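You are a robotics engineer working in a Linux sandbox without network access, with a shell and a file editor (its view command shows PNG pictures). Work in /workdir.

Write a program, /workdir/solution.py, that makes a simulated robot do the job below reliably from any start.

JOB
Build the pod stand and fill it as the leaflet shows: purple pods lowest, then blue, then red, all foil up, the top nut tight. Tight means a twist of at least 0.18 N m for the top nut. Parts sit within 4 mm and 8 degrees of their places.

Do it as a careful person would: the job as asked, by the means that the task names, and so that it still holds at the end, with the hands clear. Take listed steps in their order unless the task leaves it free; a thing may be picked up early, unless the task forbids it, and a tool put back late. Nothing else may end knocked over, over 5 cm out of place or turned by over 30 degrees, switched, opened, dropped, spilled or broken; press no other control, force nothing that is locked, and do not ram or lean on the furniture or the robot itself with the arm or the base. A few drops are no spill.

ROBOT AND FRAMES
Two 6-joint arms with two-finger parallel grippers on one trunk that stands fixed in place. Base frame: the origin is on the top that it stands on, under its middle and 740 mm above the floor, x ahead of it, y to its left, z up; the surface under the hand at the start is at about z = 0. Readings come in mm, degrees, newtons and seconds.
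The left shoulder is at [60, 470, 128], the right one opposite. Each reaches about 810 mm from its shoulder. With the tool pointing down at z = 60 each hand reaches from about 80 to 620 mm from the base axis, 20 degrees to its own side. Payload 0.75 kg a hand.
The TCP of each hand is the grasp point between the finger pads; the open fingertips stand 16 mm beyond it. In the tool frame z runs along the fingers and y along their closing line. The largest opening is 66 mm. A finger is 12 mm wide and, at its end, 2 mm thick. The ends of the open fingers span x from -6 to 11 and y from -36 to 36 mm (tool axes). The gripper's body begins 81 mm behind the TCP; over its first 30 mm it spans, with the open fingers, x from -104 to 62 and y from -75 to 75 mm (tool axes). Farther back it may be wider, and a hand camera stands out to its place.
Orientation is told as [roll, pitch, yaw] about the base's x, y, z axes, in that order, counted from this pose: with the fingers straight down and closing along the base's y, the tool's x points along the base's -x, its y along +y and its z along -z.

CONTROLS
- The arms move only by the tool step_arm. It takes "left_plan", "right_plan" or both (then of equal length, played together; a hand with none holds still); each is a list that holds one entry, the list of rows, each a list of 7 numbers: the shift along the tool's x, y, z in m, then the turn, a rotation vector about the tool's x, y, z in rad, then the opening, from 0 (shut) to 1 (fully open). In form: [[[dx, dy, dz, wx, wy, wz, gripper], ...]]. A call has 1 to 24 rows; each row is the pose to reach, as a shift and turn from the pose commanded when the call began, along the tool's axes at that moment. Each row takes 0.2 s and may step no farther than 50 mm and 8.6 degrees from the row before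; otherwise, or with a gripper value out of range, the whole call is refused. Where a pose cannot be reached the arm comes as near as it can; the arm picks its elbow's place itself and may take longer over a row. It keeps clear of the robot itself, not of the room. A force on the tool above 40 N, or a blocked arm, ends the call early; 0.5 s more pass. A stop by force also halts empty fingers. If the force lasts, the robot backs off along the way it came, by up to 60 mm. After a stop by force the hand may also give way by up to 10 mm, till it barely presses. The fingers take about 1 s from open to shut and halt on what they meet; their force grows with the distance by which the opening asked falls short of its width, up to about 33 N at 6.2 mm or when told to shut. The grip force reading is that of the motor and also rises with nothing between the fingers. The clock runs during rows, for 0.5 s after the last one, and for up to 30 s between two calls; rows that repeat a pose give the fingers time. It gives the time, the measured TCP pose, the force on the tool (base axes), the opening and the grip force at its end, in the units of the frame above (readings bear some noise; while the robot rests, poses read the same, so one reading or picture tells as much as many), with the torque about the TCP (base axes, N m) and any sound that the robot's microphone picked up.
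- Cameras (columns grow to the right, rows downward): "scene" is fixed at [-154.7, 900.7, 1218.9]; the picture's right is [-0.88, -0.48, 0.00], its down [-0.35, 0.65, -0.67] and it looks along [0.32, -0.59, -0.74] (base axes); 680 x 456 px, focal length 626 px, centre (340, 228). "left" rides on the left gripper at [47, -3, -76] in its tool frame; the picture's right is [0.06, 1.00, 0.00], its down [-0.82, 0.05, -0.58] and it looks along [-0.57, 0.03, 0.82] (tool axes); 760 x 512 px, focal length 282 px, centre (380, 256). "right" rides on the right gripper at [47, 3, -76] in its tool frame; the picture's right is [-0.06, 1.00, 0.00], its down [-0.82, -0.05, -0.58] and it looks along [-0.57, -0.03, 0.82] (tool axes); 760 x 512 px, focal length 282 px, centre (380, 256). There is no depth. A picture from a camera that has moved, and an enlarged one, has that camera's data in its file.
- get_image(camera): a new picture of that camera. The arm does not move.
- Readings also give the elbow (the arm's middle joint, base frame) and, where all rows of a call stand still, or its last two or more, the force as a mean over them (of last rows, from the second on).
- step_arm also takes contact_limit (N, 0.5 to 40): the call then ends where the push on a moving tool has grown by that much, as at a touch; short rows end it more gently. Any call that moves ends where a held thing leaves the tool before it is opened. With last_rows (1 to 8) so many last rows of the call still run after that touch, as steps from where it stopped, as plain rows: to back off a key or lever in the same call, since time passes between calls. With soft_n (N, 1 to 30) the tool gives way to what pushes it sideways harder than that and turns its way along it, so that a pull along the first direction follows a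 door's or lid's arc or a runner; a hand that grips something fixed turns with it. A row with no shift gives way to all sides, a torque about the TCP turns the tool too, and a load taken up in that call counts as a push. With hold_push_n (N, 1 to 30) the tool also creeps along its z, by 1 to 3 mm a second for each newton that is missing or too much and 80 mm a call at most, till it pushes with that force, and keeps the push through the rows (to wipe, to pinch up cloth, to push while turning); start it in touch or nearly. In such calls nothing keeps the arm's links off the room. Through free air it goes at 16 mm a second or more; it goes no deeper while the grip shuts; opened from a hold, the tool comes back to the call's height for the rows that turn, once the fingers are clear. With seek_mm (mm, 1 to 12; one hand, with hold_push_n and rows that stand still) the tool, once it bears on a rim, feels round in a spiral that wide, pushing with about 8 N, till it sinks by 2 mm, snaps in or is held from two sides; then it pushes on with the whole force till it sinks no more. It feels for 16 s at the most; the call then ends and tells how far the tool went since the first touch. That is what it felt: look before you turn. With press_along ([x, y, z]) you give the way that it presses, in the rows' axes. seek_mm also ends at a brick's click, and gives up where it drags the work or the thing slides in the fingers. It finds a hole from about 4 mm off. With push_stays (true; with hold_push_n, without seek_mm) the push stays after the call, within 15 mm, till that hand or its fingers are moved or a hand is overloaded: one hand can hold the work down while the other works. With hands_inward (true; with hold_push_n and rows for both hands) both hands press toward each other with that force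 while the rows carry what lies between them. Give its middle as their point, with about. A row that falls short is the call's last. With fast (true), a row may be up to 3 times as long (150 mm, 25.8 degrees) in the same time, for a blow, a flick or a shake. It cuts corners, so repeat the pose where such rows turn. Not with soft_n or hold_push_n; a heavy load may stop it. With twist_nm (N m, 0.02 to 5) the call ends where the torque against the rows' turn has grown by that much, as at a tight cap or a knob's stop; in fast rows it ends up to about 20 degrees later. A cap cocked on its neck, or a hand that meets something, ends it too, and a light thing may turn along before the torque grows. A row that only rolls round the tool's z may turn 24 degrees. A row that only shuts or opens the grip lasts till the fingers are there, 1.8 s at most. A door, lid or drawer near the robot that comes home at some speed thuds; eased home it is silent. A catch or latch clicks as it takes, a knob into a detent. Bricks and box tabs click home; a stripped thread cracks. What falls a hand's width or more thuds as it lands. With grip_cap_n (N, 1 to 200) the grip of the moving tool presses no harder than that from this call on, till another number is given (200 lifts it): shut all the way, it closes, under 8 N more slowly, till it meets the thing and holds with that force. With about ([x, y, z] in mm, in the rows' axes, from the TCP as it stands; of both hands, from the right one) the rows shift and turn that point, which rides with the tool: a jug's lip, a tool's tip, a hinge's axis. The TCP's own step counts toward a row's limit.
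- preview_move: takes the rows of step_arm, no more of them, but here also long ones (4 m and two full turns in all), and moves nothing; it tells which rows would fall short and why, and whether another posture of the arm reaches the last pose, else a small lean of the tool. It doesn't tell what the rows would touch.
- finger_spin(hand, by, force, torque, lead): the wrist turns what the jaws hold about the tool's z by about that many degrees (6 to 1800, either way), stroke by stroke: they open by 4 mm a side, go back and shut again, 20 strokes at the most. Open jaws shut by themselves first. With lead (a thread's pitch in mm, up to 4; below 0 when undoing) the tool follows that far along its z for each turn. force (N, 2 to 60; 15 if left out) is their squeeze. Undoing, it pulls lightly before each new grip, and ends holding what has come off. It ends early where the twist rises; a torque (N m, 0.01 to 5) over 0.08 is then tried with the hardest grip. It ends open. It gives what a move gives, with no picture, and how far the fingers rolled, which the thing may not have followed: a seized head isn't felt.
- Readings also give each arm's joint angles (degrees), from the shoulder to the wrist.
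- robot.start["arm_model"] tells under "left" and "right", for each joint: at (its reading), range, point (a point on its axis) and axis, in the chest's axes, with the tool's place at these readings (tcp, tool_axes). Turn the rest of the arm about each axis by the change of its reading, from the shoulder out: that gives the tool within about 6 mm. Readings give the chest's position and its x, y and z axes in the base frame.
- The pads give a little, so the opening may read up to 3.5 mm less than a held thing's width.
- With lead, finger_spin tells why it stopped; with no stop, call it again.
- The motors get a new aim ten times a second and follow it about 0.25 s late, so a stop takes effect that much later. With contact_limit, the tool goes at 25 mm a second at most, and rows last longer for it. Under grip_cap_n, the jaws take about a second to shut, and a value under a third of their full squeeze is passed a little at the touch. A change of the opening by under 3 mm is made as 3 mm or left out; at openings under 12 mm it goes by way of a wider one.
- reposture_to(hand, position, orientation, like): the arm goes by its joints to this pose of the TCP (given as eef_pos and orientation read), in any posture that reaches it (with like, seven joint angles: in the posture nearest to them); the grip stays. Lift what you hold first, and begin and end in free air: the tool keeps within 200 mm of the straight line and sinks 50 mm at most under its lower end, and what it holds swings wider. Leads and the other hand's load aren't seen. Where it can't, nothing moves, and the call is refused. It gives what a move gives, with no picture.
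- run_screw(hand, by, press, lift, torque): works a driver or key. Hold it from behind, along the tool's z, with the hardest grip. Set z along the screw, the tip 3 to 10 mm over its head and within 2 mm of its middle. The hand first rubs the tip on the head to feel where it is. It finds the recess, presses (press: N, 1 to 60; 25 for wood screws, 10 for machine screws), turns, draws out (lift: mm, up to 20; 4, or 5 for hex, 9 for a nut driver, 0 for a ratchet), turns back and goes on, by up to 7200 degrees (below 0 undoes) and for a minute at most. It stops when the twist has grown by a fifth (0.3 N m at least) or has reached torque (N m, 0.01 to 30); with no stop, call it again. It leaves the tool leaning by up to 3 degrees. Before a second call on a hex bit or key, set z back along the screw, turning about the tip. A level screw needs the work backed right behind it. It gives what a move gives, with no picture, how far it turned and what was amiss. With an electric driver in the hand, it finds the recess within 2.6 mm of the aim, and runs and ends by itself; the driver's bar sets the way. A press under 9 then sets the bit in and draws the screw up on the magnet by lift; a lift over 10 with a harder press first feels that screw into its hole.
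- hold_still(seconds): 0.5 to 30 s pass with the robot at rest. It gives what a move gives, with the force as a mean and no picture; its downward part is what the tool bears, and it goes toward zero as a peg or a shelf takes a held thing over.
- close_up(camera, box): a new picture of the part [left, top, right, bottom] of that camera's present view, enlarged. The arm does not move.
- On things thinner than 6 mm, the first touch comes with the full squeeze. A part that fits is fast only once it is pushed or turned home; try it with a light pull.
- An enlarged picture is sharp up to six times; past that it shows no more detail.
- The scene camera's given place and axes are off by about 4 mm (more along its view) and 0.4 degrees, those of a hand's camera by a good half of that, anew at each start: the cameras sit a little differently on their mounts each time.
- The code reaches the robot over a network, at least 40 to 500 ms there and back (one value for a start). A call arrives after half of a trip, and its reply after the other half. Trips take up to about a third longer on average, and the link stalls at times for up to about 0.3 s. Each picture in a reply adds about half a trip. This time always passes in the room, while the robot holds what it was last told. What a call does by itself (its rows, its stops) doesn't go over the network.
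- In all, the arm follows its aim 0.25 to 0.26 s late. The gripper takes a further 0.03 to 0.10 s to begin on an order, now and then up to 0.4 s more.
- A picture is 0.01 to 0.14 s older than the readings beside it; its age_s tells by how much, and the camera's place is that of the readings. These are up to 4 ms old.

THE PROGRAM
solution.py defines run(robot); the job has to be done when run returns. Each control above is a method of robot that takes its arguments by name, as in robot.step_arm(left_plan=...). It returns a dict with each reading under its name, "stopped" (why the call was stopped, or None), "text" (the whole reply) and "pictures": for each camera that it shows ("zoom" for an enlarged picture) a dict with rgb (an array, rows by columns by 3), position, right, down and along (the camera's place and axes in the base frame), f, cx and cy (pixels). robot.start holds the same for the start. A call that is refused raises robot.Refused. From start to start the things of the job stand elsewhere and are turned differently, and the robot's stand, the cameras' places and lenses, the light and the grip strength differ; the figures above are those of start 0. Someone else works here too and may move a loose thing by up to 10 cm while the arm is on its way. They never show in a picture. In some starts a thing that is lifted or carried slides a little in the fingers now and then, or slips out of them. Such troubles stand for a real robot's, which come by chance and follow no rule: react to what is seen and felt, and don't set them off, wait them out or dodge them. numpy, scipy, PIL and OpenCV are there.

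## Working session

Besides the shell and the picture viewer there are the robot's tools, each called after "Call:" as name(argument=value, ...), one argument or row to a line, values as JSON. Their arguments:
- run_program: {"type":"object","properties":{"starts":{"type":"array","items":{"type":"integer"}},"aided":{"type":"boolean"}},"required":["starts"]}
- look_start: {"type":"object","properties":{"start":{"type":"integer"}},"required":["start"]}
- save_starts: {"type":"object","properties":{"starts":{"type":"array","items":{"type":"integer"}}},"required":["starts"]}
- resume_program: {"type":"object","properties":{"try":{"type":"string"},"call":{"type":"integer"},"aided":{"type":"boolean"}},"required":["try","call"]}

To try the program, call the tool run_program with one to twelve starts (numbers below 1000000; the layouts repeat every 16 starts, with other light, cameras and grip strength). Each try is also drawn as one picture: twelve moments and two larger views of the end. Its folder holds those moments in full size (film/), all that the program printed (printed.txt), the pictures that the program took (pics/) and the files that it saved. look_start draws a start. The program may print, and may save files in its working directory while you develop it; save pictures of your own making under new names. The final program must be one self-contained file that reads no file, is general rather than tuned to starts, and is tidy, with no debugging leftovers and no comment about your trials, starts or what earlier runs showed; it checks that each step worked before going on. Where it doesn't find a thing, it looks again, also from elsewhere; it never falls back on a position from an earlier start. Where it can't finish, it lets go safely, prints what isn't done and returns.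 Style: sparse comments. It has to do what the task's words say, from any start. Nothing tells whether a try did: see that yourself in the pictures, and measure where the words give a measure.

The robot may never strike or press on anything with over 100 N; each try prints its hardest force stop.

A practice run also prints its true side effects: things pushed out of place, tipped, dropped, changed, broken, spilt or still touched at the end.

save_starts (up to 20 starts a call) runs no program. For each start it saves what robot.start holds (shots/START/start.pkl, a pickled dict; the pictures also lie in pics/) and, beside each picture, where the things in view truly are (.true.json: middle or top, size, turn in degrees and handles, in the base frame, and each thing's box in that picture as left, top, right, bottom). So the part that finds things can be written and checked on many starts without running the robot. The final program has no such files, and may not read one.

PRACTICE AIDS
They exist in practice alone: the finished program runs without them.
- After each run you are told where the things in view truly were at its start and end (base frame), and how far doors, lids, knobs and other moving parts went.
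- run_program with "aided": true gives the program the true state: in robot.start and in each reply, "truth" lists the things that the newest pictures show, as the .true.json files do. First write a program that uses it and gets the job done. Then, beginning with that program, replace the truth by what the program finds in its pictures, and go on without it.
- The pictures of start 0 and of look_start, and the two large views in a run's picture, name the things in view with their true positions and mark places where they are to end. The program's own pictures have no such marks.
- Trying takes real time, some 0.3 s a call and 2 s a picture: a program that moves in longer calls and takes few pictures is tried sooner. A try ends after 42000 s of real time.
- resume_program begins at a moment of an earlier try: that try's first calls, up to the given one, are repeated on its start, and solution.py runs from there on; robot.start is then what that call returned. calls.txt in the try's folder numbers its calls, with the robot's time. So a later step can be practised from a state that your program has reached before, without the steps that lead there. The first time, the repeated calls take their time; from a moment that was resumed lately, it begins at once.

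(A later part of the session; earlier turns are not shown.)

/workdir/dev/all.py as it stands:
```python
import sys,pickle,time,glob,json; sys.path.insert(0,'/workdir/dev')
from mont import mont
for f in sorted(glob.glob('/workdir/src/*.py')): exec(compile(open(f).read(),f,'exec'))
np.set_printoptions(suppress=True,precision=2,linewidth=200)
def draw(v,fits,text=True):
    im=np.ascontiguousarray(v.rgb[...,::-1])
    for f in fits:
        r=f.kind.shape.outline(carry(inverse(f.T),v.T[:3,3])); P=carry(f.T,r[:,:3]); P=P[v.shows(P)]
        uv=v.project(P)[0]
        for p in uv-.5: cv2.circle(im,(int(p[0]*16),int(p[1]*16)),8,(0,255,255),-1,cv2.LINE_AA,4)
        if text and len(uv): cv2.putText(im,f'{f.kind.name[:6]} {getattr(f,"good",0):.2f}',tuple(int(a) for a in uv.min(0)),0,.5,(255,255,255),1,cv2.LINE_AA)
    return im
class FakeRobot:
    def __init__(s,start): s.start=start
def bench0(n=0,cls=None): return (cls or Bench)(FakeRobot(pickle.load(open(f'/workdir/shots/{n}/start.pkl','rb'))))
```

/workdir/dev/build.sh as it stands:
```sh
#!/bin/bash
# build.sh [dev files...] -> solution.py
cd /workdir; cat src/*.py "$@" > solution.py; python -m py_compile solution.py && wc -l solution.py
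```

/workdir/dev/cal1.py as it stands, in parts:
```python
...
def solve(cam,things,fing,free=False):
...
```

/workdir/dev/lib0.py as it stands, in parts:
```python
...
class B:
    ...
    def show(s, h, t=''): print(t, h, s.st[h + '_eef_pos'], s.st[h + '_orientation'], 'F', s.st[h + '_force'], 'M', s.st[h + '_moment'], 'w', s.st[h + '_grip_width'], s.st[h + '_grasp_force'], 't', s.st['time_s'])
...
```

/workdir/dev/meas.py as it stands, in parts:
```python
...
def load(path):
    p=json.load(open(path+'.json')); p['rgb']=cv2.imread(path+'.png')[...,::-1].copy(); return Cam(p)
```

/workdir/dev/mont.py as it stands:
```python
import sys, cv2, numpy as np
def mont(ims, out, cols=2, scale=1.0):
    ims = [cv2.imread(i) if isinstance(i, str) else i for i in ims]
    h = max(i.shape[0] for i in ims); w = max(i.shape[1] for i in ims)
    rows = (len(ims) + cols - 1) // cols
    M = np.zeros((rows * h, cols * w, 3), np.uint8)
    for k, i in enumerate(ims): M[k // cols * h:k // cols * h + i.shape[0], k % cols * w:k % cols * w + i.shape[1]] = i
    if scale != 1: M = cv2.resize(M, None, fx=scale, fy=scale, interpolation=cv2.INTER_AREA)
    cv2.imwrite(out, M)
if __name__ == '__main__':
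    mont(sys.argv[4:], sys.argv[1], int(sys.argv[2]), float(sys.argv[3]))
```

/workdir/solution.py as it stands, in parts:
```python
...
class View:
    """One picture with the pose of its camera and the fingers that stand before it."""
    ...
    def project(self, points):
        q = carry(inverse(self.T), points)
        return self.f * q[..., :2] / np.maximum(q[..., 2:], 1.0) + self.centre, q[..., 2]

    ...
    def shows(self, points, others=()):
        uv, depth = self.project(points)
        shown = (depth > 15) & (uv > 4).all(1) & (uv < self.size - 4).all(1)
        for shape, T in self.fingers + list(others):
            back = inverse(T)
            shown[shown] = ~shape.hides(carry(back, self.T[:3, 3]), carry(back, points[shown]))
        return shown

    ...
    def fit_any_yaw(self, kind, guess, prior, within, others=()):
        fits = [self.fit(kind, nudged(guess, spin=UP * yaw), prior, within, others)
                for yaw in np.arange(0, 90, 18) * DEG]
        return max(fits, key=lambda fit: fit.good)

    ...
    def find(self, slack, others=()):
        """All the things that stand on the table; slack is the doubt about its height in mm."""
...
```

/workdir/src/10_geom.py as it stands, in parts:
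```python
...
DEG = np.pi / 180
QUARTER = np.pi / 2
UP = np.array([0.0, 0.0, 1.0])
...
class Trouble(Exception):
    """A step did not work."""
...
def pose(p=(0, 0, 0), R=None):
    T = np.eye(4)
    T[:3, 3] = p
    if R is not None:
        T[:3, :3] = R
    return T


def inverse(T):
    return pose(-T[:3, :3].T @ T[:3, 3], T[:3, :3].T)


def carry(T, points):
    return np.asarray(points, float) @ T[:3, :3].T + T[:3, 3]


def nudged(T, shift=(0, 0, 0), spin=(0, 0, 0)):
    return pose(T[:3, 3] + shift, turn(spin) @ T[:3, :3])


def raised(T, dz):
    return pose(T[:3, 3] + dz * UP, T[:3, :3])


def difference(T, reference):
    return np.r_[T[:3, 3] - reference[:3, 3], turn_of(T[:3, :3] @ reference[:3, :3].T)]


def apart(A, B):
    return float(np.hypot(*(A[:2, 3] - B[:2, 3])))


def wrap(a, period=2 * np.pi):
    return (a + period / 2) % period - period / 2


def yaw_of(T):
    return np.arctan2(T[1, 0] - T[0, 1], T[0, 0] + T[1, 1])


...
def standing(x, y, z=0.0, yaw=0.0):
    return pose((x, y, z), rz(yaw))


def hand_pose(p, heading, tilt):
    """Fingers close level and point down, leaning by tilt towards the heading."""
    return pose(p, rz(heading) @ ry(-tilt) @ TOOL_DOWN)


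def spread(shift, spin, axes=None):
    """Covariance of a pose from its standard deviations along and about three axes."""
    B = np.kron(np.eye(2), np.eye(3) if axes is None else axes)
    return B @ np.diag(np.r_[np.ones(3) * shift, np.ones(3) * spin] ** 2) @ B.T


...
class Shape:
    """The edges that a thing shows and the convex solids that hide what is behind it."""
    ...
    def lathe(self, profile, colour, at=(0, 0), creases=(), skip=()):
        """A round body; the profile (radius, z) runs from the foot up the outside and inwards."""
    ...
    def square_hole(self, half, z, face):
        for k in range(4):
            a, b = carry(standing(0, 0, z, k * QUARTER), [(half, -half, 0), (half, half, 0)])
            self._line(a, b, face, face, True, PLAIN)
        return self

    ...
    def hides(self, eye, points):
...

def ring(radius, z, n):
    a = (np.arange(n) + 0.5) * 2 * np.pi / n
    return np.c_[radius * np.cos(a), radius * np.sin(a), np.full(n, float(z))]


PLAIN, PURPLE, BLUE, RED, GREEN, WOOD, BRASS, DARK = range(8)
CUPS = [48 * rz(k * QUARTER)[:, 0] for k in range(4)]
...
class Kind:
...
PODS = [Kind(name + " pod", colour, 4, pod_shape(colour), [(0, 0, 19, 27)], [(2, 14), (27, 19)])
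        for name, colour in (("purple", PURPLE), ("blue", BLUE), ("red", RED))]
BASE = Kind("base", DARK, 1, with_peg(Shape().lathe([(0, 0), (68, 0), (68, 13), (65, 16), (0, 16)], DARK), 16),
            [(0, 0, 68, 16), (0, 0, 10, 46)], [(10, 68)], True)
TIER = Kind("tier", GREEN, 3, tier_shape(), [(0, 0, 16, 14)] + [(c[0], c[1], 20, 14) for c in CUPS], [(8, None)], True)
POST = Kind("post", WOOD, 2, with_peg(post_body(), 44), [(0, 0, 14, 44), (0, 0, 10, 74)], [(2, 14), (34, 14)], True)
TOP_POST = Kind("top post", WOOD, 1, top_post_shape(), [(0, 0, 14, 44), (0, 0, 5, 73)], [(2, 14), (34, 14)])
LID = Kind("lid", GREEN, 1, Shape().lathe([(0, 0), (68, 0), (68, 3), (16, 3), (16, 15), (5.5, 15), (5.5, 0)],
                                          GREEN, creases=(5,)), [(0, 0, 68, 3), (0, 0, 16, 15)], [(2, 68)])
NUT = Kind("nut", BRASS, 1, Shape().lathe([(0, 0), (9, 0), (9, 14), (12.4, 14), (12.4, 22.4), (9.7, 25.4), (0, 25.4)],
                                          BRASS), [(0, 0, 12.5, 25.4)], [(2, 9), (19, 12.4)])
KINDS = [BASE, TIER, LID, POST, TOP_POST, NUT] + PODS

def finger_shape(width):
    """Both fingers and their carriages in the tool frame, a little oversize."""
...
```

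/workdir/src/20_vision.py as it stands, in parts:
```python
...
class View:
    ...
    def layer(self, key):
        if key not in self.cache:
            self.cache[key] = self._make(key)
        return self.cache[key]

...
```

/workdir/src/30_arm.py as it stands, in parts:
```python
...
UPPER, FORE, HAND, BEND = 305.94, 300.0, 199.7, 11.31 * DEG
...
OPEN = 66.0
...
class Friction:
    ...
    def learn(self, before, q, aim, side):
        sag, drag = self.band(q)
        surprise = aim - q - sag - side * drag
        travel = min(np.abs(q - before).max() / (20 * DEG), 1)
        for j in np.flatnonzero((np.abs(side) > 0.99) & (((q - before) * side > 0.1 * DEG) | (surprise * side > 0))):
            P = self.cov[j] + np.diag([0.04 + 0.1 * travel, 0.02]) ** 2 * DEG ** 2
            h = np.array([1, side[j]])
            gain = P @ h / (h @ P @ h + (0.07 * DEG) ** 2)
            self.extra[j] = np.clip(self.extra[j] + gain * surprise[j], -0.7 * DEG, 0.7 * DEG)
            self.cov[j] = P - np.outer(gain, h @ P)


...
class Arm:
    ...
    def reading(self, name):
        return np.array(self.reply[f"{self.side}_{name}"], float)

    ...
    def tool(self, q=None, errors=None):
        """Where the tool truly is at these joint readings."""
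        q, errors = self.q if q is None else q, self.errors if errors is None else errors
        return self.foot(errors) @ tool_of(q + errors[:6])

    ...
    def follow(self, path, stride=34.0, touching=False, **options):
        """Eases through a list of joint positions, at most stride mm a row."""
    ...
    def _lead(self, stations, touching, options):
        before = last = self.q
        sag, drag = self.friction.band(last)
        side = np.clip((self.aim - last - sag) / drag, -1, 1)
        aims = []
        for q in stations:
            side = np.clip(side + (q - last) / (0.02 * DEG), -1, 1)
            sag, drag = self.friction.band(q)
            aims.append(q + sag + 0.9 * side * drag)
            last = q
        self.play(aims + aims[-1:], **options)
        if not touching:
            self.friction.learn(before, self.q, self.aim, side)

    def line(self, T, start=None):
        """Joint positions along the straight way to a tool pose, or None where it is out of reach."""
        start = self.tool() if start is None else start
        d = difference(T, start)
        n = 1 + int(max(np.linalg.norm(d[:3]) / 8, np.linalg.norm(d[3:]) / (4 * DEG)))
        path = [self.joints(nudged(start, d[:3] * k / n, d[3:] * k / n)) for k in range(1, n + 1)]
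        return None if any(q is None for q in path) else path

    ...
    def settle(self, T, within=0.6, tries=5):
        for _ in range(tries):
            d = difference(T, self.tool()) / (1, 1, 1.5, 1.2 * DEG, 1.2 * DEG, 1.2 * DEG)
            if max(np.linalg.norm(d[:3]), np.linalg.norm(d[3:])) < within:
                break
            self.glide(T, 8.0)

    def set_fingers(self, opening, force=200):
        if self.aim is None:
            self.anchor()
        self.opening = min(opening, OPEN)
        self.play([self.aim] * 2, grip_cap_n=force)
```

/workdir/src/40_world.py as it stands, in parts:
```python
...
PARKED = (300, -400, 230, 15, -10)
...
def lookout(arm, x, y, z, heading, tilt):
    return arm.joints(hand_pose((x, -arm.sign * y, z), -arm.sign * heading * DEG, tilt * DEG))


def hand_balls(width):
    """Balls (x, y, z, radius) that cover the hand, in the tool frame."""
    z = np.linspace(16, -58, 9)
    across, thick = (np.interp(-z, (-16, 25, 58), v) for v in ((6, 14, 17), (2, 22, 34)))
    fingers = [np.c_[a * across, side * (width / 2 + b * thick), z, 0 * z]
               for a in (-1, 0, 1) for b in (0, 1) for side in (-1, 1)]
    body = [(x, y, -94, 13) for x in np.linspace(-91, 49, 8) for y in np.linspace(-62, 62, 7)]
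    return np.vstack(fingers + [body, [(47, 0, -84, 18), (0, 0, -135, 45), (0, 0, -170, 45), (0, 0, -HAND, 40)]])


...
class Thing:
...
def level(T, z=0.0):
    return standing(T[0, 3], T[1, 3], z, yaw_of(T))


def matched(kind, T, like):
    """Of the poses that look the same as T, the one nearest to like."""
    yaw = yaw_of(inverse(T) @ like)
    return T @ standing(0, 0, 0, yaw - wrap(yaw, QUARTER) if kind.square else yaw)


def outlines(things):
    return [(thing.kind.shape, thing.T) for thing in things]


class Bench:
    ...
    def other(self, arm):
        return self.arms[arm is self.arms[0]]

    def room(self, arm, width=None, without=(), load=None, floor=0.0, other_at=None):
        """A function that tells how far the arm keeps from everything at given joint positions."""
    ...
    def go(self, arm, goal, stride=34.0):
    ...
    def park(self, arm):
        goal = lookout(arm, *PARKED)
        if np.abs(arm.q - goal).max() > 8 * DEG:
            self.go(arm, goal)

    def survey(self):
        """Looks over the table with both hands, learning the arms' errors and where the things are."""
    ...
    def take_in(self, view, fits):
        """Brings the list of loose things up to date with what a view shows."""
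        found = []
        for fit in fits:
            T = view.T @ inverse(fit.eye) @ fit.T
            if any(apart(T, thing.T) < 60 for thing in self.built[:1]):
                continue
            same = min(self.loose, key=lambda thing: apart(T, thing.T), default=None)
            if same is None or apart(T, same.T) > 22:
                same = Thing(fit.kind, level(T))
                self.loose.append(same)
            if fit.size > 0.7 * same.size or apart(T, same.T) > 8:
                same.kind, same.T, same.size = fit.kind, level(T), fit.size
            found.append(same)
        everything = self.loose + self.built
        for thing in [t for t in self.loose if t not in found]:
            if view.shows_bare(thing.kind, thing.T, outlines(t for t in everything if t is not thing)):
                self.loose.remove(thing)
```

```bash
cd /workdir
python - <<'EOF'
def sub(f,*pairs):
    s=open(f).read()
    for a,b in pairs:
        assert a in s,(f,a); s=s.replace(a,b)
    open(f,'w').write(s)
sub('src/30_arm.py',
("P = self.cov[j] + np.diag([0.04 + 0.1 * travel, 0.02]) ** 2 * DEG ** 2","P = self.cov[j] + np.diag([0.02 + 0.06 * travel, 0.015]) ** 2 * DEG ** 2"),
("(h @ P @ h + (0.07 * DEG) ** 2)","(h @ P @ h + ((0.09 if j < 3 else 0.18) * DEG) ** 2)"),
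("(((q - before) * side > 0.1 * DEG) | (surprise * side > 0))","(((q - before) * side > 0.3 * DEG) | (surprise * side > 0))"),
("(q - last) / (0.02 * DEG)","(q - last) / (np.array([3, 3, 4, 15, 15, 25]) * 0.01 * DEG)"),
("q + sag + 0.9 * side * drag","q + sag + 0.95 * side * drag"))
sub('src/40_world.py',
('''    body = [(x, y, -94, 13) for x in np.linspace(-91, 49, 8) for y in np.linspace(-62, 62, 7)]
    return np.vstack(fingers + [body, [(47, 0, -84, 18), (0, 0, -135, 45), (0, 0, -170, 45), (0, 0, -HAND, 40)]])
''','''    rail = [(x, y, -89, 17) for x in (-11, 11) for y in np.linspace(-64, 64, 8)]
    sliders = [(x, side * (width / 2 + y), -69, 15) for x in (-10, 10) for y in (8, 24) for side in (-1, 1)]
    cameras = [(48, 0, -84, 20), (28, 0, -88, 18), (-45, 0, -128, 24), (-80, -13, -121, 32), (-80, 13, -121, 32)]
    return np.vstack(fingers + [rail, sliders, cameras, [(0, 0, z, 43) for z in (-118, -145, -172, -HAND)]])
'''),
('''            T = view.T @ inverse(fit.eye) @ fit.T
''','''            T = grounded(view.T @ inverse(fit.eye) @ fit.T, fit.cov)
'''),
('''def matched(''','''def grounded(T, cov):
    """The likeliest pose near T that stands flat on the table."""
    known = [2, 3, 4]
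    change = cov[:, known] @ np.linalg.solve(cov[np.ix_(known, known)] + np.diag([0.3, 1e-5, 1e-5]),
                                             difference(level(T), T)[known])
    return level(nudged(T, change[:3], change[3:]))


def matched('''),
("same = Thing(fit.kind, level(T))","same = Thing(fit.kind, T)"),("fit.kind, level(T), fit.size\n","fit.kind, T, fit.size\n"))
sub('src/10_geom.py',
('''def ring(radius''','''class Assembly:
    """Several things that are fitted to a picture as one."""

    def __init__(self, members):
        self.shape, self.members = self, members
        middles = np.array([carry(T, shape.middle) for shape, T in members])
        self.middle = middles.mean(0)
        self.radius = (np.linalg.norm(middles - self.middle, axis=1) + [shape.radius for shape, _ in members]).max()

    def outline(self, eye):
        parts = []
        for shape, T in self.members:
            rows = shape.outline(carry(inverse(T), eye))
            turned = [rows[:, k:k + 3] @ T[:3, :3].T for k in (3, 6)]
            parts.append(np.column_stack([carry(T, rows[:, :3]), *turned, rows[:, 9:]]))
        rows = np.vstack(parts)
        for shape, T in self.members:
            rows = rows[~shape.hides(carry(inverse(T), eye), carry(inverse(T), rows[:, :3]))]
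        return rows


def ring(radius'''),
('''KINDS = [''','''SOCKET = Kind("socket", WOOD, 0, Shape().lathe([(0, 0), (14, 0), (14, 3)], WOOD).square_hole(7.3, 0, -UP),
              [(0, 0, 14, 3)], [], True)
KINDS = ['''))
EOF
cat > src/50_plan.py <<'EOF'


# ---------------------------------------------------------------- choosing grips

class Grip:
    """The point at this height on a thing's axis is held this far beyond the TCP."""

    def __init__(self, height, beyond, width, spare, force):
        self.height, self.beyond, self.width, self.force = height, beyond, width, force
        self.taking, self.leaving = width + spare, width + 9

    def hand(self, T, heading, tilt):
        return hand_pose(carry(T, self.height * UP), heading, tilt) @ pose((0, 0, -self.beyond))


GRIPS = {TIER: Grip(8, 13, 32, 11, 200), POST: Grip(33, 4, 28, 16, 200), TOP_POST: Grip(33, 4, 28, 16, 200),
         LID: Grip(10.5, 13, 32, 16, 200), NUT: Grip(18, 9, 24.8, 16, 200),
         **{pod: Grip(26.4, 9, 38, 15, 8) for pod in PODS}}
HEADINGS = np.arange(24) * 15 * DEG
TILTS = np.array([26, 19, 33, 11, 40, 2, 47, -10]) * DEG
LIFT = 55


class Seat:
    """Where a thing is to go, and how far it sinks from the first touch until it is there."""

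    def __init__(self, T, depth=0.0):
        self.T, self.depth = T, depth
        self.hover = max(depth + 17, 38)


def drawn_back(H):
    return raised(H, 28) @ pose((0, 0, -42))


def strain(q):
    """Grows as the arm nears full stretch, a straight wrist or a joint's end."""
    q = q / DEG
    excess = [38 - q[2], 40 - q[4], (q[4] - 105) / 2, (abs(q[3]) - 40) / 3, (abs(q[5]) - 60) / 6, (q[2] - 140) / 2]
    return (np.maximum(excess, 0) ** 2).sum() / 100 + abs(q[5]) / 150


class Planner(Bench):
    def rater(self, arm, thing, width, lift):
        """A function that rates a tool pose for taking or leaving the thing; inf where it cannot be done."""
        clearance = self.room(arm, width, without=[thing], other_at=lookout(self.other(arm), *PARKED))

        def rate(H):
            joints = []
            for T in (raised(H, lift), H, drawn_back(H), raised(H, 15)):
                joints.append(arm.joints(T))
                if joints[-1] is None:
                    return np.inf
            gap = min(clearance(q) for q in joints)
            return max(map(strain, joints)) + max(0, 12 - gap) ** 2 / 12 if gap > 1.5 else np.inf
        return rate

    def grip_options(self, thing, seats):
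        """Rows of (cost, arm, tilt, heading from the thing's own) that serve both to take and to seat it."""
        kind, grip, rows = thing.kind, GRIPS[thing.kind], []
        usable = [k for k in range(24) if kind is not TIER or k % 6 == 3]

        def costs(rate, T, tilt):
            table = np.full(24, np.inf)
            table[usable] = [rate(grip.hand(T, yaw_of(T) + HEADINGS[k], tilt)) for k in usable]
            return table

        for arm in self.arms:
            take, leave = self.rater(arm, thing, grip.taking, LIFT), self.rater(arm, thing, grip.leaving, seats[0].hover)
            for tilt in TILTS:
                taking = costs(take, thing.T, tilt)
                if np.isinf(taking).all():
                    continue
                leaving = np.min([costs(leave, seat.T, tilt) for seat in seats], 0)
                keyed = np.tile(leaving.reshape(4, 6).min(0), 4)
                if not seats[0].depth:
                    leaving = keyed if kind is TIER else leaving.min()
                elif kind is NUT:
                    leaving = 12 - np.minimum(leaving < 6, 1).sum() + leaving.min() if (leaving < 6).sum() > 3 else np.inf
                else:
                    leaving = keyed if kind.square else keyed.max() if kind is TOP_POST else leaving.min()
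                total = taking + leaving + ((tilt - 22 * DEG) / (16 * DEG)) ** 2
                rows += [(total[k], arm, tilt, HEADINGS[k]) for k in np.flatnonzero(np.isfinite(total))]
        return sorted(rows, key=lambda row: row[0])

    def seating(self, arm, seats):
        """The seat and its turn that suit the thing as it is held."""
        thing = arm.held
        rate = self.rater(arm, thing, GRIPS[thing.kind].leaving, seats[0].hover)
        keyed = seats[0].depth and (thing.kind.square or thing.kind is TOP_POST)
        options = [(rate(seat.T @ standing(0, 0, 0, yaw) @ inverse(arm.grasp)), i, yaw)
                   for i, seat in enumerate(seats) for yaw in (HEADINGS[::6] if keyed else HEADINGS)]
        cost, i, yaw = min(options)
        if np.isinf(cost):
            raise Trouble(f"the {thing.kind.name} cannot be seated as it is held")
        return Seat(seats[i].T @ standing(0, 0, 0, yaw), seats[i].depth)
EOF
cat > src/60_task.py <<'EOF'


# ---------------------------------------------------------------- handling

STEPS = [TIER] + [PODS[0]] * 4 + [POST, TIER] + [PODS[1]] * 4 + [POST, TIER] + [PODS[2]] * 4 + [TOP_POST, LID, NUT]
CUP_FLOOR = 3.5


class Builder(Planner):
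    def newest(self, *kinds):
        return next(thing for thing in reversed(self.built) if thing.kind in kinds)

    def seats_for(self, kind):
        if kind in PODS:
            tier = self.newest(TIER)
            cups = [tier.T @ pose(cup + CUP_FLOOR * UP) for cup in CUPS]
            return [Seat(T, 13.5 - CUP_FLOOR) for T in cups if all(apart(T, t.T) > 15 for t in self.built if t.kind is kind)]
        if kind in (LID, NUT):
            return [Seat(raised(self.newest(TOP_POST).T, 44), 29) if kind is LID else Seat(raised(self.newest(TOP_POST).T, 59), 14)]
        peg = self.newest(BASE, POST)
        foot = peg.kind.height - 30
        return [Seat(raised(peg.T, foot), 30) if kind is TIER else Seat(raised(peg.T, foot + 14), 16)]

    def in_the_way(self, arm, without=None):
        things = outlines(thing for thing in self.built if thing is not without)
        return things + [(arm.held.kind.shape, arm.tool() @ arm.grasp)] if arm.held and arm.held is not without else things

    def scan(self, arm):
        view = arm.look()
        self.take_in(view, view.find(3, self.in_the_way(arm)))
        return view

    def sight(self, view, thing):
        """Measures a loose thing closely; False if it is not where it was."""
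        others = outlines(t for t in self.loose + self.built if t is not thing)
        prior = spread((6, 6, 1.0), (0.4 * DEG, 0.4 * DEG, 6 * DEG))
        fit = view.fit(thing.kind, thing.T, prior, 4, others)
        if fit.good > 0.55 and fit.seen > 0.3:
            thing.T, thing.size = level(fit.T), fit.size
            return True
        return False

    def sight_stand(self, view):
        """Follows the stand by its upper parts; returns the change from where it was thought to be."""
        top = max(thing.T[2, 3] for thing in self.built)
        members = [thing for thing in self.built if thing.T[2, 3] > top - 80]
        frame = level(self.built[0].T, top)
        stand = Assembly([(shape, inverse(frame) @ T) for shape, T in outlines(members)])
        held = [(view.arm.held.kind.shape, view.arm.tool() @ view.arm.grasp)] if view.arm.held else []
        fit = view.fit(stand, frame, spread((2.5, 2.5, 0.7), (0.25 * DEG, 0.25 * DEG, 2 * DEG)), 3.5, held)
        if fit.good < 0.45:
            return None
        for thing in self.built:
            thing.T = level(fit.T, top) @ inverse(frame) @ thing.T
        return fit.T @ inverse(frame)

    def sight_held(self, view):
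        arm, kind = view.arm, view.arm.held.kind
        H = arm.tool()
        guess = H @ arm.grasp
        axes = np.c_[np.cross(H[:3, 1], guess[:3, 2]), H[:3, 1], guess[:3, 2]]
        prior = spread((3, 1.5, 3), np.array([1.5, 4, 4 if kind.square else 0.01]) * DEG, axes)
        fit = view.fit(kind, guess, prior, 4)
        if fit.good > 0.55:
            arm.grasp = inverse(H) @ fit.T
        return fit.good > 0.55

    def take(self, thing, arm, tilt, heading):
        grip = GRIPS[thing.kind]
        self.park(self.other(arm))
        heading += yaw_of(thing.T)
        arm.opening = OPEN
        self.go(arm, arm.joints(drawn_back(grip.hand(thing.T, heading, tilt))))
        before = thing.T
        view = self.scan(arm)
        if thing not in self.loose or not self.sight(view, thing) or apart(before, thing.T) > 12:
            raise Trouble(f"the {thing.kind.name} is not where it was")
        if thing.kind.square:
            heading += wrap(yaw_of(thing.T) - yaw_of(before), QUARTER)
        H = grip.hand(thing.T, heading, tilt)
        arm.opening = grip.taking
        arm.glide(raised(H, 15))
        arm.settle(raised(H, 15), 1.5, 2)
        arm.glide(H, 6.0)
        arm.settle(H, 0.9, 4)
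        arm.set_fingers(0, grip.force)
        grasp = inverse(arm.tool()) @ thing.T
        grasp[1, 3] -= carry(grasp, grip.height * UP)[1]
        if abs(arm.width - grip.width + 1) > 3.5:
            raise Trouble(f"the fingers missed the {thing.kind.name}")
        self.loose.remove(thing)
        arm.held, arm.grasp = thing, grasp
        arm.glide(raised(H, LIFT), 14.0)

    def show_socket(self, arm):
        """Lets the other hand see how the square socket under the top post is turned."""
        viewer, s = self.other(arm), arm.sign
        tilt = np.arccos(-arm.grasp[2, 2])
        self.go(arm, arm.joints(hand_pose((205, 90 * s, 300), -72 * s * DEG, min(tilt + 15 * DEG, 52 * DEG))))
        viewer.opening = OPEN
        self.go(viewer, viewer.joints(hand_pose((205, -75 * s, 160), 88 * s * DEG, 45 * DEG)))
        T = arm.tool() @ arm.grasp
        view = viewer.look(T[:3, 3], 5)
        fingers = [(finger_shape(arm.width), arm.tool())]
        body = view.fit(TOP_POST, T, spread(3, 1.5 * DEG), 5, fingers)
        fit = view.fit_any_yaw(SOCKET, body.T, spread(1, np.array([1, 1, 12]) * DEG, T[:3, :3]), 1.5, fingers)
        self.park(viewer)
        if fit.good < 0.75:
            raise Trouble("the top post's socket was not seen")
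        arm.grasp = arm.grasp @ standing(0, 0, 0, yaw_of(inverse(T) @ fit.T))

    def line_up(self, arm, seat):
        """Brings the held thing over its seat; returns the tool pose at which it will sit."""
        self.go(arm, arm.joints(raised(seat.T, seat.hover) @ inverse(arm.grasp)), 28.0)
        view = arm.look()
        if not self.sight_held(view):
            raise Trouble(f"the {arm.held.kind.name} is not in the hand as it should be")
        change = self.sight_stand(view)
        if change is not None:
            seat.T = change @ seat.T
        return seat.T @ inverse(arm.grasp)

    def lower(self, arm, H, depth):
        def height():
            return arm.tool()[2, 3] - H[2, 3]

        arm.glide(raised(H, depth + 5), 8.0)
        arm.settle(raised(H, depth + 4), 0.8, 4)
        arm.glide(raised(H, max(depth - 9, -2)), 3.0, touching=True)
        if height() > depth - 4:
            raise Trouble("it does not enter")
        arm.glide(raised(H, -4), 5.0, touching=True)
        if height() > 2.5:
            raise Trouble("it does not go home")

    def release(self, arm):
        thing, H = arm.held, arm.tool()
        thing.T = H @ arm.grasp
        arm.set_fingers(GRIPS[thing.kind].leaving)
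        arm.held = None
        arm.follow(arm.line(raised(H, 18)) + arm.line(drawn_back(H), raised(H, 18)), 12.0)
        return thing

    def confirm(self, arm, thing, seat):
        """Looks whether the thing sits in its seat, and adds it to the stand."""
        arm.set_fingers(OPEN)
        view = arm.look()
        prior = spread((1.2, 1.2, 4), np.array([2, 2, 3 if thing.kind.square else 0.01]) * DEG)
        fit = view.fit(thing.kind, seat.T, prior, 4, outlines(self.built))
        thing.T = level(fit.T, seat.T[2, 3])
        self.built.append(thing)
        return fit

    def add(self, kind):
        seats = self.seats_for(kind)
        options = [(row, thing) for thing in self.loose if thing.kind is kind for row in self.grip_options(thing, seats)[:1]]
        (_, arm, tilt, heading), thing = min(options, key=lambda option: option[0][0])
        self.take(thing, arm, tilt, heading)
        if kind is TOP_POST:
            self.show_socket(arm)
        seat = self.seating(arm, seats)
        H = self.line_up(arm, seat)
        self.lower(arm, H, seat.depth)
        self.release(arm)
        self.confirm(arm, thing, seat)

    def build(self):
        self.survey()
        base = next(thing for thing in self.loose if thing.kind is BASE)
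        self.loose.remove(base)
        self.built.append(base)
        for kind in STEPS:
            self.add(kind)


def run(robot):
    Builder(robot).build()
EOF
cat > dev/hook.py <<'EOF'


# ======== dev hooks
import os, pickle, time, traceback, inspect
np.set_printoptions(suppress=True, precision=1, linewidth=220)
LOGF = open('log.txt', 'w'); PICS = []; BENCH = []; TRUTH = {}
def log(*a): print(*a, file=LOGF, flush=True)
def mmdeg(d): return np.r_[d[:3], np.degrees(d[3:])]
def draw_fit(v, f, others, col):
    if 'im' not in v.cache: v.cache['im'] = np.ascontiguousarray(v.rgb[..., ::-1])
    r = f.kind.shape.outline(carry(inverse(f.T), v.T[:3, 3])); P = carry(f.T, r[:, :3]); P = P[v.shows(P, others)]
    for p in v.project(P)[0] - .5: cv2.circle(v.cache['im'], (int(p[0] * 16), int(p[1] * 16)), 10, col, -1, cv2.LINE_AA, 4)
    cv2.imwrite(f'ov_{v.n:03d}.jpg', v.cache['im'])
_fit = View.fit
def fit(self, kind, guess, prior, within, others=(), **kw):
    f = _fit(self, kind, guess, prior, within, others, **kw); st = [s.function for s in inspect.stack(0)[1:4]]
    if 'find' not in st:
        log(f'    fit#{self.n} {st[0]} {getattr(kind, "name", "stand")} good {f.good:.2f} seen {f.seen:.2f} size {f.size:.0f} d', mmdeg(difference(f.T, guess)), 'sd', mmdeg(np.sqrt(np.diag(f.cov))) if f.cov is not None else '')
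        draw_fit(self, f, others, (0, 255, 255) if hasattr(kind, 'name') else (255, 255, 0))
    return f
View.fit = fit
_look = Arm.look
def look(self, *a, **k):
    v = _look(self, *a, **k); v.n = self.robot.n; b = BENCH[0]
    pickle.dump(dict(n=v.n, side=self.side, q=v.q, f=v.f, centre=v.centre, T=v.T, white=v.white, width=self.width, tool=self.tool(), errors=self.errors, truth=self.robot.truth,
        held=self.held and self.held.kind.name, grasp=self.grasp, caller=inspect.stack(0)[1].function, loose=[(t.kind.name, t.T, t.size) for t in b.loose], built=[(t.kind.name, t.T, t.size) for t in b.built]), open('views.pkl', 'ab'))
    return v
Arm.look = look
class Spy:
    def __init__(s, r): s.r = r; s.n = 0; s.start = r.start; s.Refused = r.Refused; s.truth = None
    def __getattr__(s, name):
        def call(**k):
            s.n += 1; r = getattr(s.r, name)(**k); s.truth = r.get('truth')
            extra = [l for l in r['text'].split('\n') if l and not l.startswith(('time_s', 'left_', 'right_', 'chest', 'left joints', 'right joints', 'truth'))]
            if name not in ('get_image', 'close_up') and (extra or r['stopped']): log(f'    !#{s.n} {name}', r['stopped'], extra)
            return r
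        return call
def traced(cls, name, show=None):
    f = getattr(cls, name)
    def g(self, *a, **k):
        try: r = f(self, *a, **k)
        except Exception as e: log(f'  #{self.robot.n} {name} raised {type(e).__name__}: {e}'); raise
        log(f'  #{self.robot.n} {name}', show(self, r, *a, **k) if show else ''); return r
    setattr(cls, name, g)
def armstate(a): return f'w {a.width} gf {a.reading("grasp_force")} F {a.reading("force")} M {np.round(a.reading("moment") * 100)}'
traced(Arm, 'settle', lambda s, r, T, *a, **k: mmdeg(difference(s.tool(), T)))
traced(Arm, 'set_fingers', lambda s, r, *a, **k: armstate(s))
_glide = Arm.glide
def glide(self, T, *a, **k):
    try: _glide(self, T, *a, **k)
    finally:
        if k.get('touching'): log(f'  #{self.robot.n} touch', mmdeg(difference(self.tool(), T)), armstate(self))
Arm.glide = glide
traced(Builder, 'take', lambda s, r, t, arm, tilt, h: f'{t.kind.name} {t.T[:2, 3]} {arm.side} tilt {tilt / DEG:.0f} w {arm.width} q {arm.q / DEG}')
_add = Builder.add
def add(self, kind, *a, **k):
    log(f'== {kind.name} #{self.robot.n} t {self.arms[0].reply["time_s"]}'); pickle.dump(snapshot(self), open(f'/tmp/state_{STAMP}_{self.robot.n}.pkl', 'wb')) if 0 else 0
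    pickle.dump((self.robot.n, snapshot(self)), open('states.pkl', 'ab'))
    return _add(self, kind, *a, **k)
Builder.add = add
def snapshot(b):
    return dict(arms=[dict(errors=a.errors, extra=a.friction.extra, mount=a.mount, white=a.white, aim=a.aim, opening=a.opening) for a in b.arms],
                loose=[(t.kind.name, t.T, t.size) for t in b.loose], built=[(t.kind.name, t.T, t.size) for t in b.built])
def run(robot):
    b = Builder(Spy(robot)); BENCH.append(b)
    try: b.build()
    except Exception as e: log(traceback.format_exc()); print('FAILED', len(b.built), type(e).__name__, e)
EOF
dev/build.sh dev/hook.py
cat > dev/p1.py <<'EOF'
exec(open('/workdir/dev/all.py').read())
for n in (0,3,6):
    o=pickle.load(open(f'runs/010_start{n}/out.pkl','rb')); b=bench0(n,Builder); K={k.name:k for k in KINDS}
    b.loose=[Thing(K[k],T,s) for k,T,s in o['things'] if s>70]; base=next(t for t in b.loose if t.kind is BASE); b.loose.remove(base); b.built=[base]; t0=time.time(); s=''
    for kind in STEPS:
        seats=b.seats_for(kind); opts=[(row,t) for t in b.loose if t.kind is kind for row in b.grip_options(t,seats)[:1]]
        if not opts: print('NO',kind.name); t=next(t for t in b.loose if t.kind is kind); b.loose.remove(t); t.T=seats[0].T; b.built.append(t); continue
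        (c,arm,tilt,h),t=min(opts,key=lambda o:o[0][0]); arm.held=t; arm.grasp=inverse(GRIPS[kind].hand(t.T,h+yaw_of(t.T),tilt))@t.T; b.loose.remove(t)
        seat=b.seating(arm,seats); s+=f'{kind.name[:4]} {arm.side[0]}{tilt/DEG:.0f} {c:.1f}; '; t.T=seat.T; b.built.append(t); arm.held=None
    print(s,round(time.time()-t0))
EOF
python dev/p1.py
```

```text
1327 solution.py
tier l2 6.0; purp l19 1.2; purp l19 1.3; purp r19 1.3; purp r11 3.6; post l19 0.9; tier l11 1.8; blue r11 1.4; blue r11 1.4; blue r19 1.9; blue r11 3.0; post r11 1.1; tier l11 2.4; red  r11 1.4; red  l11 1.4; red  r19 1.4; red  r26 2.1; top  l33 2.1; lid l11 1.1; nut r40 6.0;  25
tier l2 6.1; purp l19 1.2; purp r11 1.4; purp r11 1.5; purp r26 7.1; post r19 0.7; tier l19 1.9; blue r19 1.2; blue r11 1.4; blue r11 1.4; blue r19 2.3; post r19 1.1; tier l11 2.3; red  l19 1.3; red  r11 1.4; red  l19 1.7; red  r19 2.6; top  r33 2.1; lid l19 1.1; nut r26 6.3;  29
tier l2 6.1; purp l19 1.3; purp r11 1.3; purp r11 1.4; purp r19 1.9; post l19 0.7; tier l19 1.8; blue r11 1.4; blue r11 1.4; blue r19 1.8; blue r19 2.0; post r19 1.0; tier l11 2.4; red  r11 1.4; red  r19 1.5; red  r11 1.7; red  r26 3.6; top  r33 2.1; lid l19 1.0; nut r33 7.0;  27
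```

Call:
run_program(
  starts=[0],
  aided=true,
)

```text
start 0: the program ran to its end; ended at 102 s after 51 calls; force stops 0; side effects: ps tier2 is still touched; picture: runs/013_start0/film.png
truly, at the start (base frame, mm): pod tier middle [366.0, 185.0, 7.0], turned -3.0 degrees; ristretto coffee pod middle [265.0, -115.0, 14.0], turned 4.0 degrees; ristretto coffee pod middle [193.0, -80.0, 14.0], turned 123.0 degrees; ristretto coffee pod middle [479.0, -211.0, 14.0], turned -130.0 degrees; ristretto coffee pod middle [168.0, -348.0, 14.0], turned 158.0 degrees; post middle [387.0, -189.0, 37.0], turned 75.0 degrees; pod tier middle [303.0, 347.0, 7.0], turned -97.0 degrees; lungo coffee pod middle [331.0, -92.0, 14.0], turned 9.0 degrees; lungo coffee pod middle [418.0, -348.0, 14.0], turned -103.0 degrees; lungo coffee pod middle [206.0, -247.0, 14.0], turned 91.0 degrees; lungo coffee pod middle [229.0, -451.0, 14.0], turned -118.0 degrees; post middle [501.0, 61.0, 37.0], turned 17.0 degrees; pod tier middle [562.0, 245.0, 7.0], turned -73.0 degrees; decaf coffee pod middle [494.0, -293.0, 14.0], turned 30.0 degrees; decaf coffee pod middle [486.0, -404.0, 14.0], turned 140.0 degrees; decaf coffee pod middle [279.0, -177.0, 14.0], turned -3.0 degrees
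truly, at the end (base frame, mm): pod tier middle [366.0, 185.0, 7.0], turned -3.0 degrees; ristretto coffee pod middle [265.0, -115.0, 14.0], turned 4.0 degrees; ristretto coffee pod middle [193.0, -80.0, 14.0], turned 123.0 degrees; ristretto coffee pod middle [479.0, -211.0, 14.0], turned -130.0 degrees; ristretto coffee pod middle [168.0, -348.0, 14.0], turned 158.0 degrees; post middle [387.0, -189.0, 37.0], turned 75.0 degrees; pod tier middle [303.0, 347.0, 7.0], turned -97.0 degrees; lungo coffee pod middle [331.0, -92.0, 14.0], turned 9.0 degrees; lungo coffee pod middle [418.0, -348.0, 14.0], turned -103.0 degrees; lungo coffee pod middle [206.0, -247.0, 14.0], turned 91.0 degrees; lungo coffee pod middle [229.0, -451.0, 14.0], turned -118.0 degrees; post middle [501.0, 61.0, 37.0], turned 17.0 degrees; pod tier middle [343.0, 20.0, 69.0], turned -91.0 degrees; decaf coffee pod middle [494.0, -293.0, 14.0], turned 30.0 degrees; decaf coffee pod middle [486.0, -404.0, 14.0], turned 140.0 degrees; decaf coffee pod middle [279.0, -177.0, 14.0], turned -3.0 degrees
FAILED 1 Trouble the tier is not in the hand as it should be
```

```bash
cd /workdir && tail -40 $(ls -d runs/*/ | tail -1)log.txt | cut -c1-230
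```

```text
== tier #40 t 31.4
    fit#43 sight tier good 0.69 seen 1.00 size 2259 d [ 0.  -0.   0.8  0.1 -0.1  0. ] sd [0.  0.  0.1 0.1 0.1 0. ]
  #44 settle [ 0.4  0.6  0.7 -0.2 -0.2 -0. ]
  #45 settle [ 0.4  0.3  1.  -0.1 -0.1 -0.1]
  #46 set_fingers w 31.2 gf 33.3 F [ 2.4 -0.6  3.7] M [-9. 18. -9.]
  #47 take tier [555.3 247. ] left tilt 2 w 31.2 q [-24.   40.6  57.2  -1.1  78.9   2.9]
    fit#51 sight_held tier good 0.46 seen 0.69 size 2647 d [-0.7  1.3 -2.  -1.3 -1.4 -0.1] sd [0.  0.  0.1 0.1 0.1 0. ]
Traceback (most recent call last):
  File "solution.py", line 1326, in run
    try: b.build()
         ~~~~~~~^^
  File "solution.py", line 1256, in build
    self.add(kind)
    ~~~~~~~~^^^^^^
  File "solution.py", line 1319, in add
    return _add(self, kind, *a, **k)
  File "solution.py", line 1245, in add
    H = self.line_up(arm, seat)
  File "solution.py", line 1200, in line_up
    raise Trouble(f"the {arm.held.kind.name} is not in the hand as it should be")
<run_path>.Trouble: the tier is not in the hand as it should be
```

```bash
cd /workdir && rm -f /tmp/a.png; python dev/mont.py /tmp/a.png 2 1 runs/013_start0/ov_043.jpg runs/013_start0/ov_051.jpg
```

```text
(no output)
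```

View /tmp/a.png

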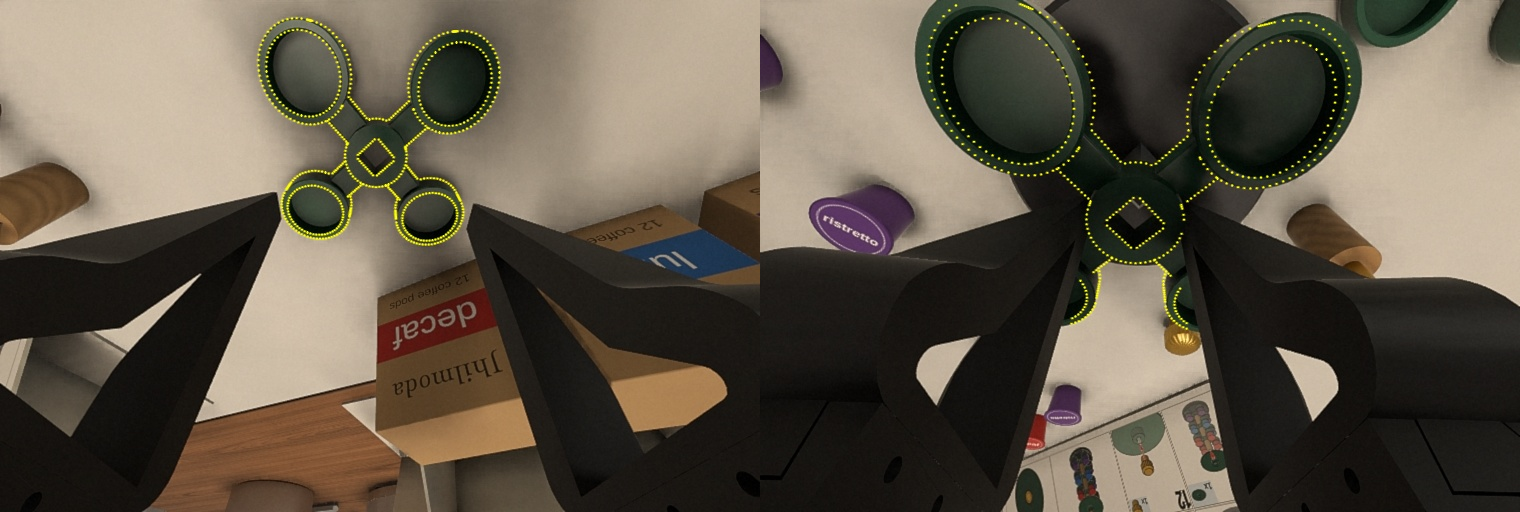

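```bash
cd /workdir && rm -f /tmp/a.png; python - <<'EOF'
import cv2,numpy as np,sys
sys.path.insert(0,'dev'); from mont import mont
a=cv2.imread('runs/013_start0/pics/051_left.png'); b=cv2.imread('runs/013_start0/ov_051.jpg')
f=lambda i:cv2.resize((255*np.clip(i[0:290,330:630]/130.,0,1)**.8).astype(np.uint8),None,fx=2.5,fy=2.5,interpolation=cv2.INTER_CUBIC)
mont([f(a),f(b)],'/tmp/a.png',2)
EOF
```

```text
[ WARN:0@0.007] global loadsave.cpp:275 findDecoder imread_('runs/013_start0/pics/051_left.png'): can't open/read file: check file path/integrity
Traceback (most recent call last):
  File "<stdin>", line 5, in <module>
  File "<stdin>", line 4, in <lambda>
TypeError: 'NoneType' object is not subscriptable
```

View /tmp/a.png

```text
The path /tmp/a.png does not exist. Please provide a valid path.
```

```bash
cd /workdir && ls runs/013_start0/pics | tail -3; sed -i "s/pickle.dump(dict(n=v.n, side/pickle.dump(dict(png=cv2.imencode('.png', v.rgb)[1], n=v.n, side/" dev/hook.py; python - <<'EOF'
import cv2,numpy as np,sys,glob
sys.path.insert(0,'dev'); from mont import mont
a=cv2.imread(sorted(glob.glob('runs/013_start0/pics/*left.png'))[-1]); b=cv2.imread('runs/013_start0/ov_051.jpg')
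f=lambda i:cv2.resize((255*np.clip(i[0:290,330:630]/130.,0,1)**.8).astype(np.uint8),None,fx=2.5,fy=2.5,interpolation=cv2.INTER_CUBIC)
mont([f(a),f(b)],'/tmp/a.png',2)
EOF
```

```text
053_left.png
063_left.json
063_left.png
```

View /tmp/a.png

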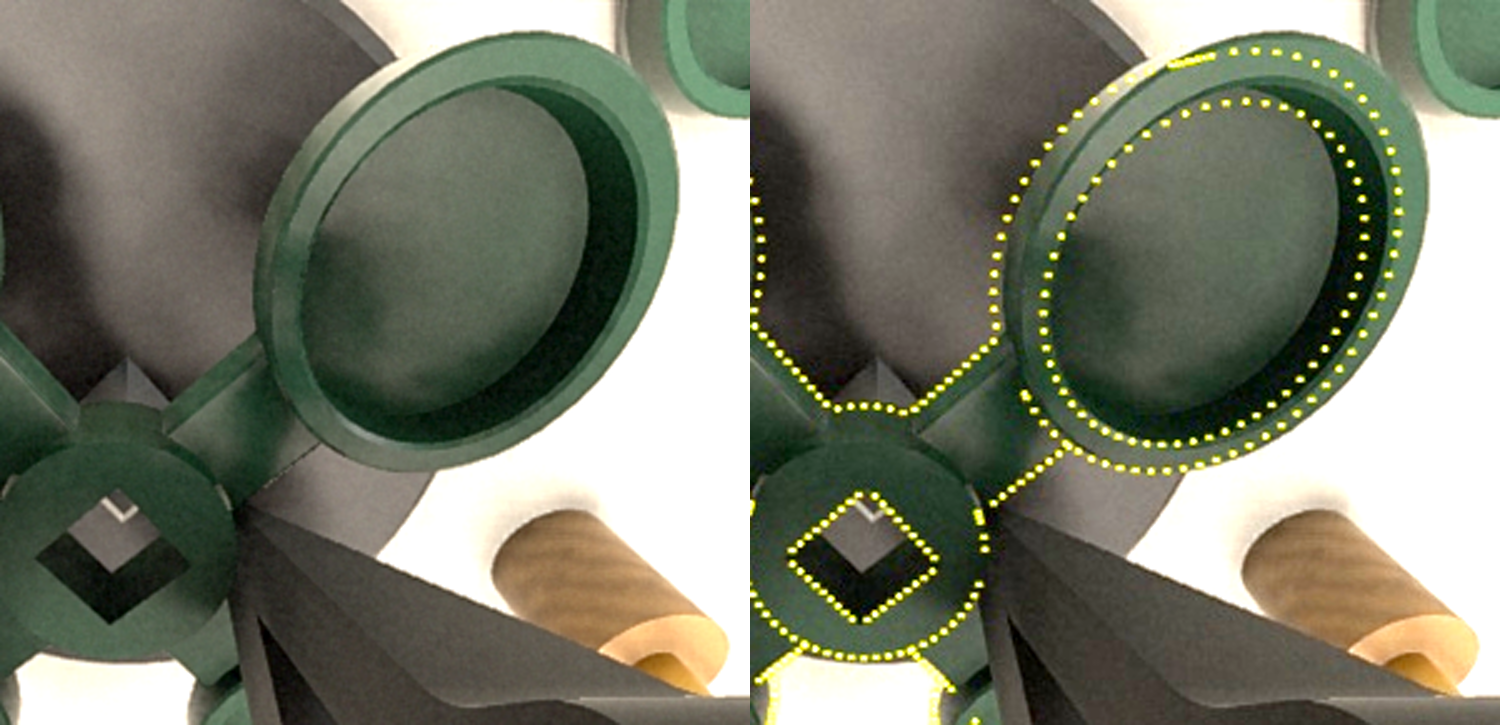

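```bash
cd /workdir && cat >> dev/all.py <<'EOF'
KN={k.name:k for k in KINDS}
def load_all(path):
    out=[]
    with open(path,'rb') as f:
        while True:
            try: out.append(pickle.load(f))
            except EOFError: return out
def view_of(d,rgb=None):
    rgb=cv2.imdecode(d['png'],1) if rgb is None else rgb
    v=View(dict(f=d['f'],cx=d['centre'][0],cy=d['centre'][1],rgb=rgb,position=d['T'][:3,3],right=d['T'][:3,0],down=d['T'][:3,1],along=d['T'][:3,2]),d['white']); v.fingers=[(finger_shape(d['width']),d['tool'])]; v.d=d
    v.built=[Thing(KN[k],T,s) for k,T,s in d['built']]; v.loose=[Thing(KN[k],T,s) for k,T,s in d['loose']]; return v
def mmdeg(d): return np.r_[d[:3], np.degrees(d[3:])]
def bright(im,top=150): return (255*np.clip(im/top,0,1)**.8).astype(np.uint8)
EOF
cat > dev/d1.py <<'EOF'
exec(open('/workdir/dev/all.py').read())
d=load_all('runs/013_start0/views.pkl')[-1]; v=view_of(d,cv2.imread('runs/013_start0/pics/063_left.png')[...,::-1].copy())
G=d['tool']@d['grasp']; rng=np.random.default_rng(0); prior=spread(3,3*DEG); F=[]
for k in range(12):
    g=nudged(G,rng.normal(0,2,3),rng.normal(0,2*DEG,3)); f=v.fit(TIER,g,prior,4); print(round(f.good,2),mmdeg(difference(f.T,G))); F.append(f)
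f=max(F,key=lambda f:f.good); print(d['truth'][0], f.T[:3,3])
g=(v.layer(GREEN)*255).astype(np.uint8)
mont([cv2.resize(draw(v,[f])[:330,130:630],None,fx=1.5,fy=1.5),cv2.resize(np.dstack([g]*3)[:330,130:630],None,fx=1.5,fy=1.5)],'/tmp/a.png')
EOF
rm -f /tmp/a.png; python dev/d1.py
```

```text
0.26 [-0.27  0.44 -1.84  0.82  0.04  0.29]
0.37 [ 0.    1.2  -2.5  -1.09 -1.11 -0.79]
0.37 [-2.26  1.05 -1.43 -3.93  0.43 -0.29]
0.56 [-1.14  2.41 -0.54  0.77 -2.85  0.34]
0.4 [-0.26  0.86 -3.03 -1.81 -1.86 -0.16]
0.6 [-1.79  2.38  0.04 -0.23 -0.14 -0.17]
0.33 [-1.86  1.4   0.6   4.64 -2.6   2.81]
0.39 [ 0.84  2.63 -0.41  0.82 -0.67  2.83]
0.28 [ 1.43  1.92 -0.47 -1.58  0.34 -0.78]
0.6 [-1.79  2.38  0.04 -0.23 -0.14 -0.17]
0.24 [-1.77 -1.03 -0.81  1.46  0.97 -0.05]
0.42 [ 0.39  2.43 -0.21 -0.05 -3.76  1.77]
{'name': 'pod tier', 'centre': [366.0, 185.0, 7.0], 'size': [136.0, 136.0, 14.0], 'yaw': -3.0, 'tilt': 0, 'foot_top_z': [0.0, 14.0]} [336.32  22.1   62.31]
```

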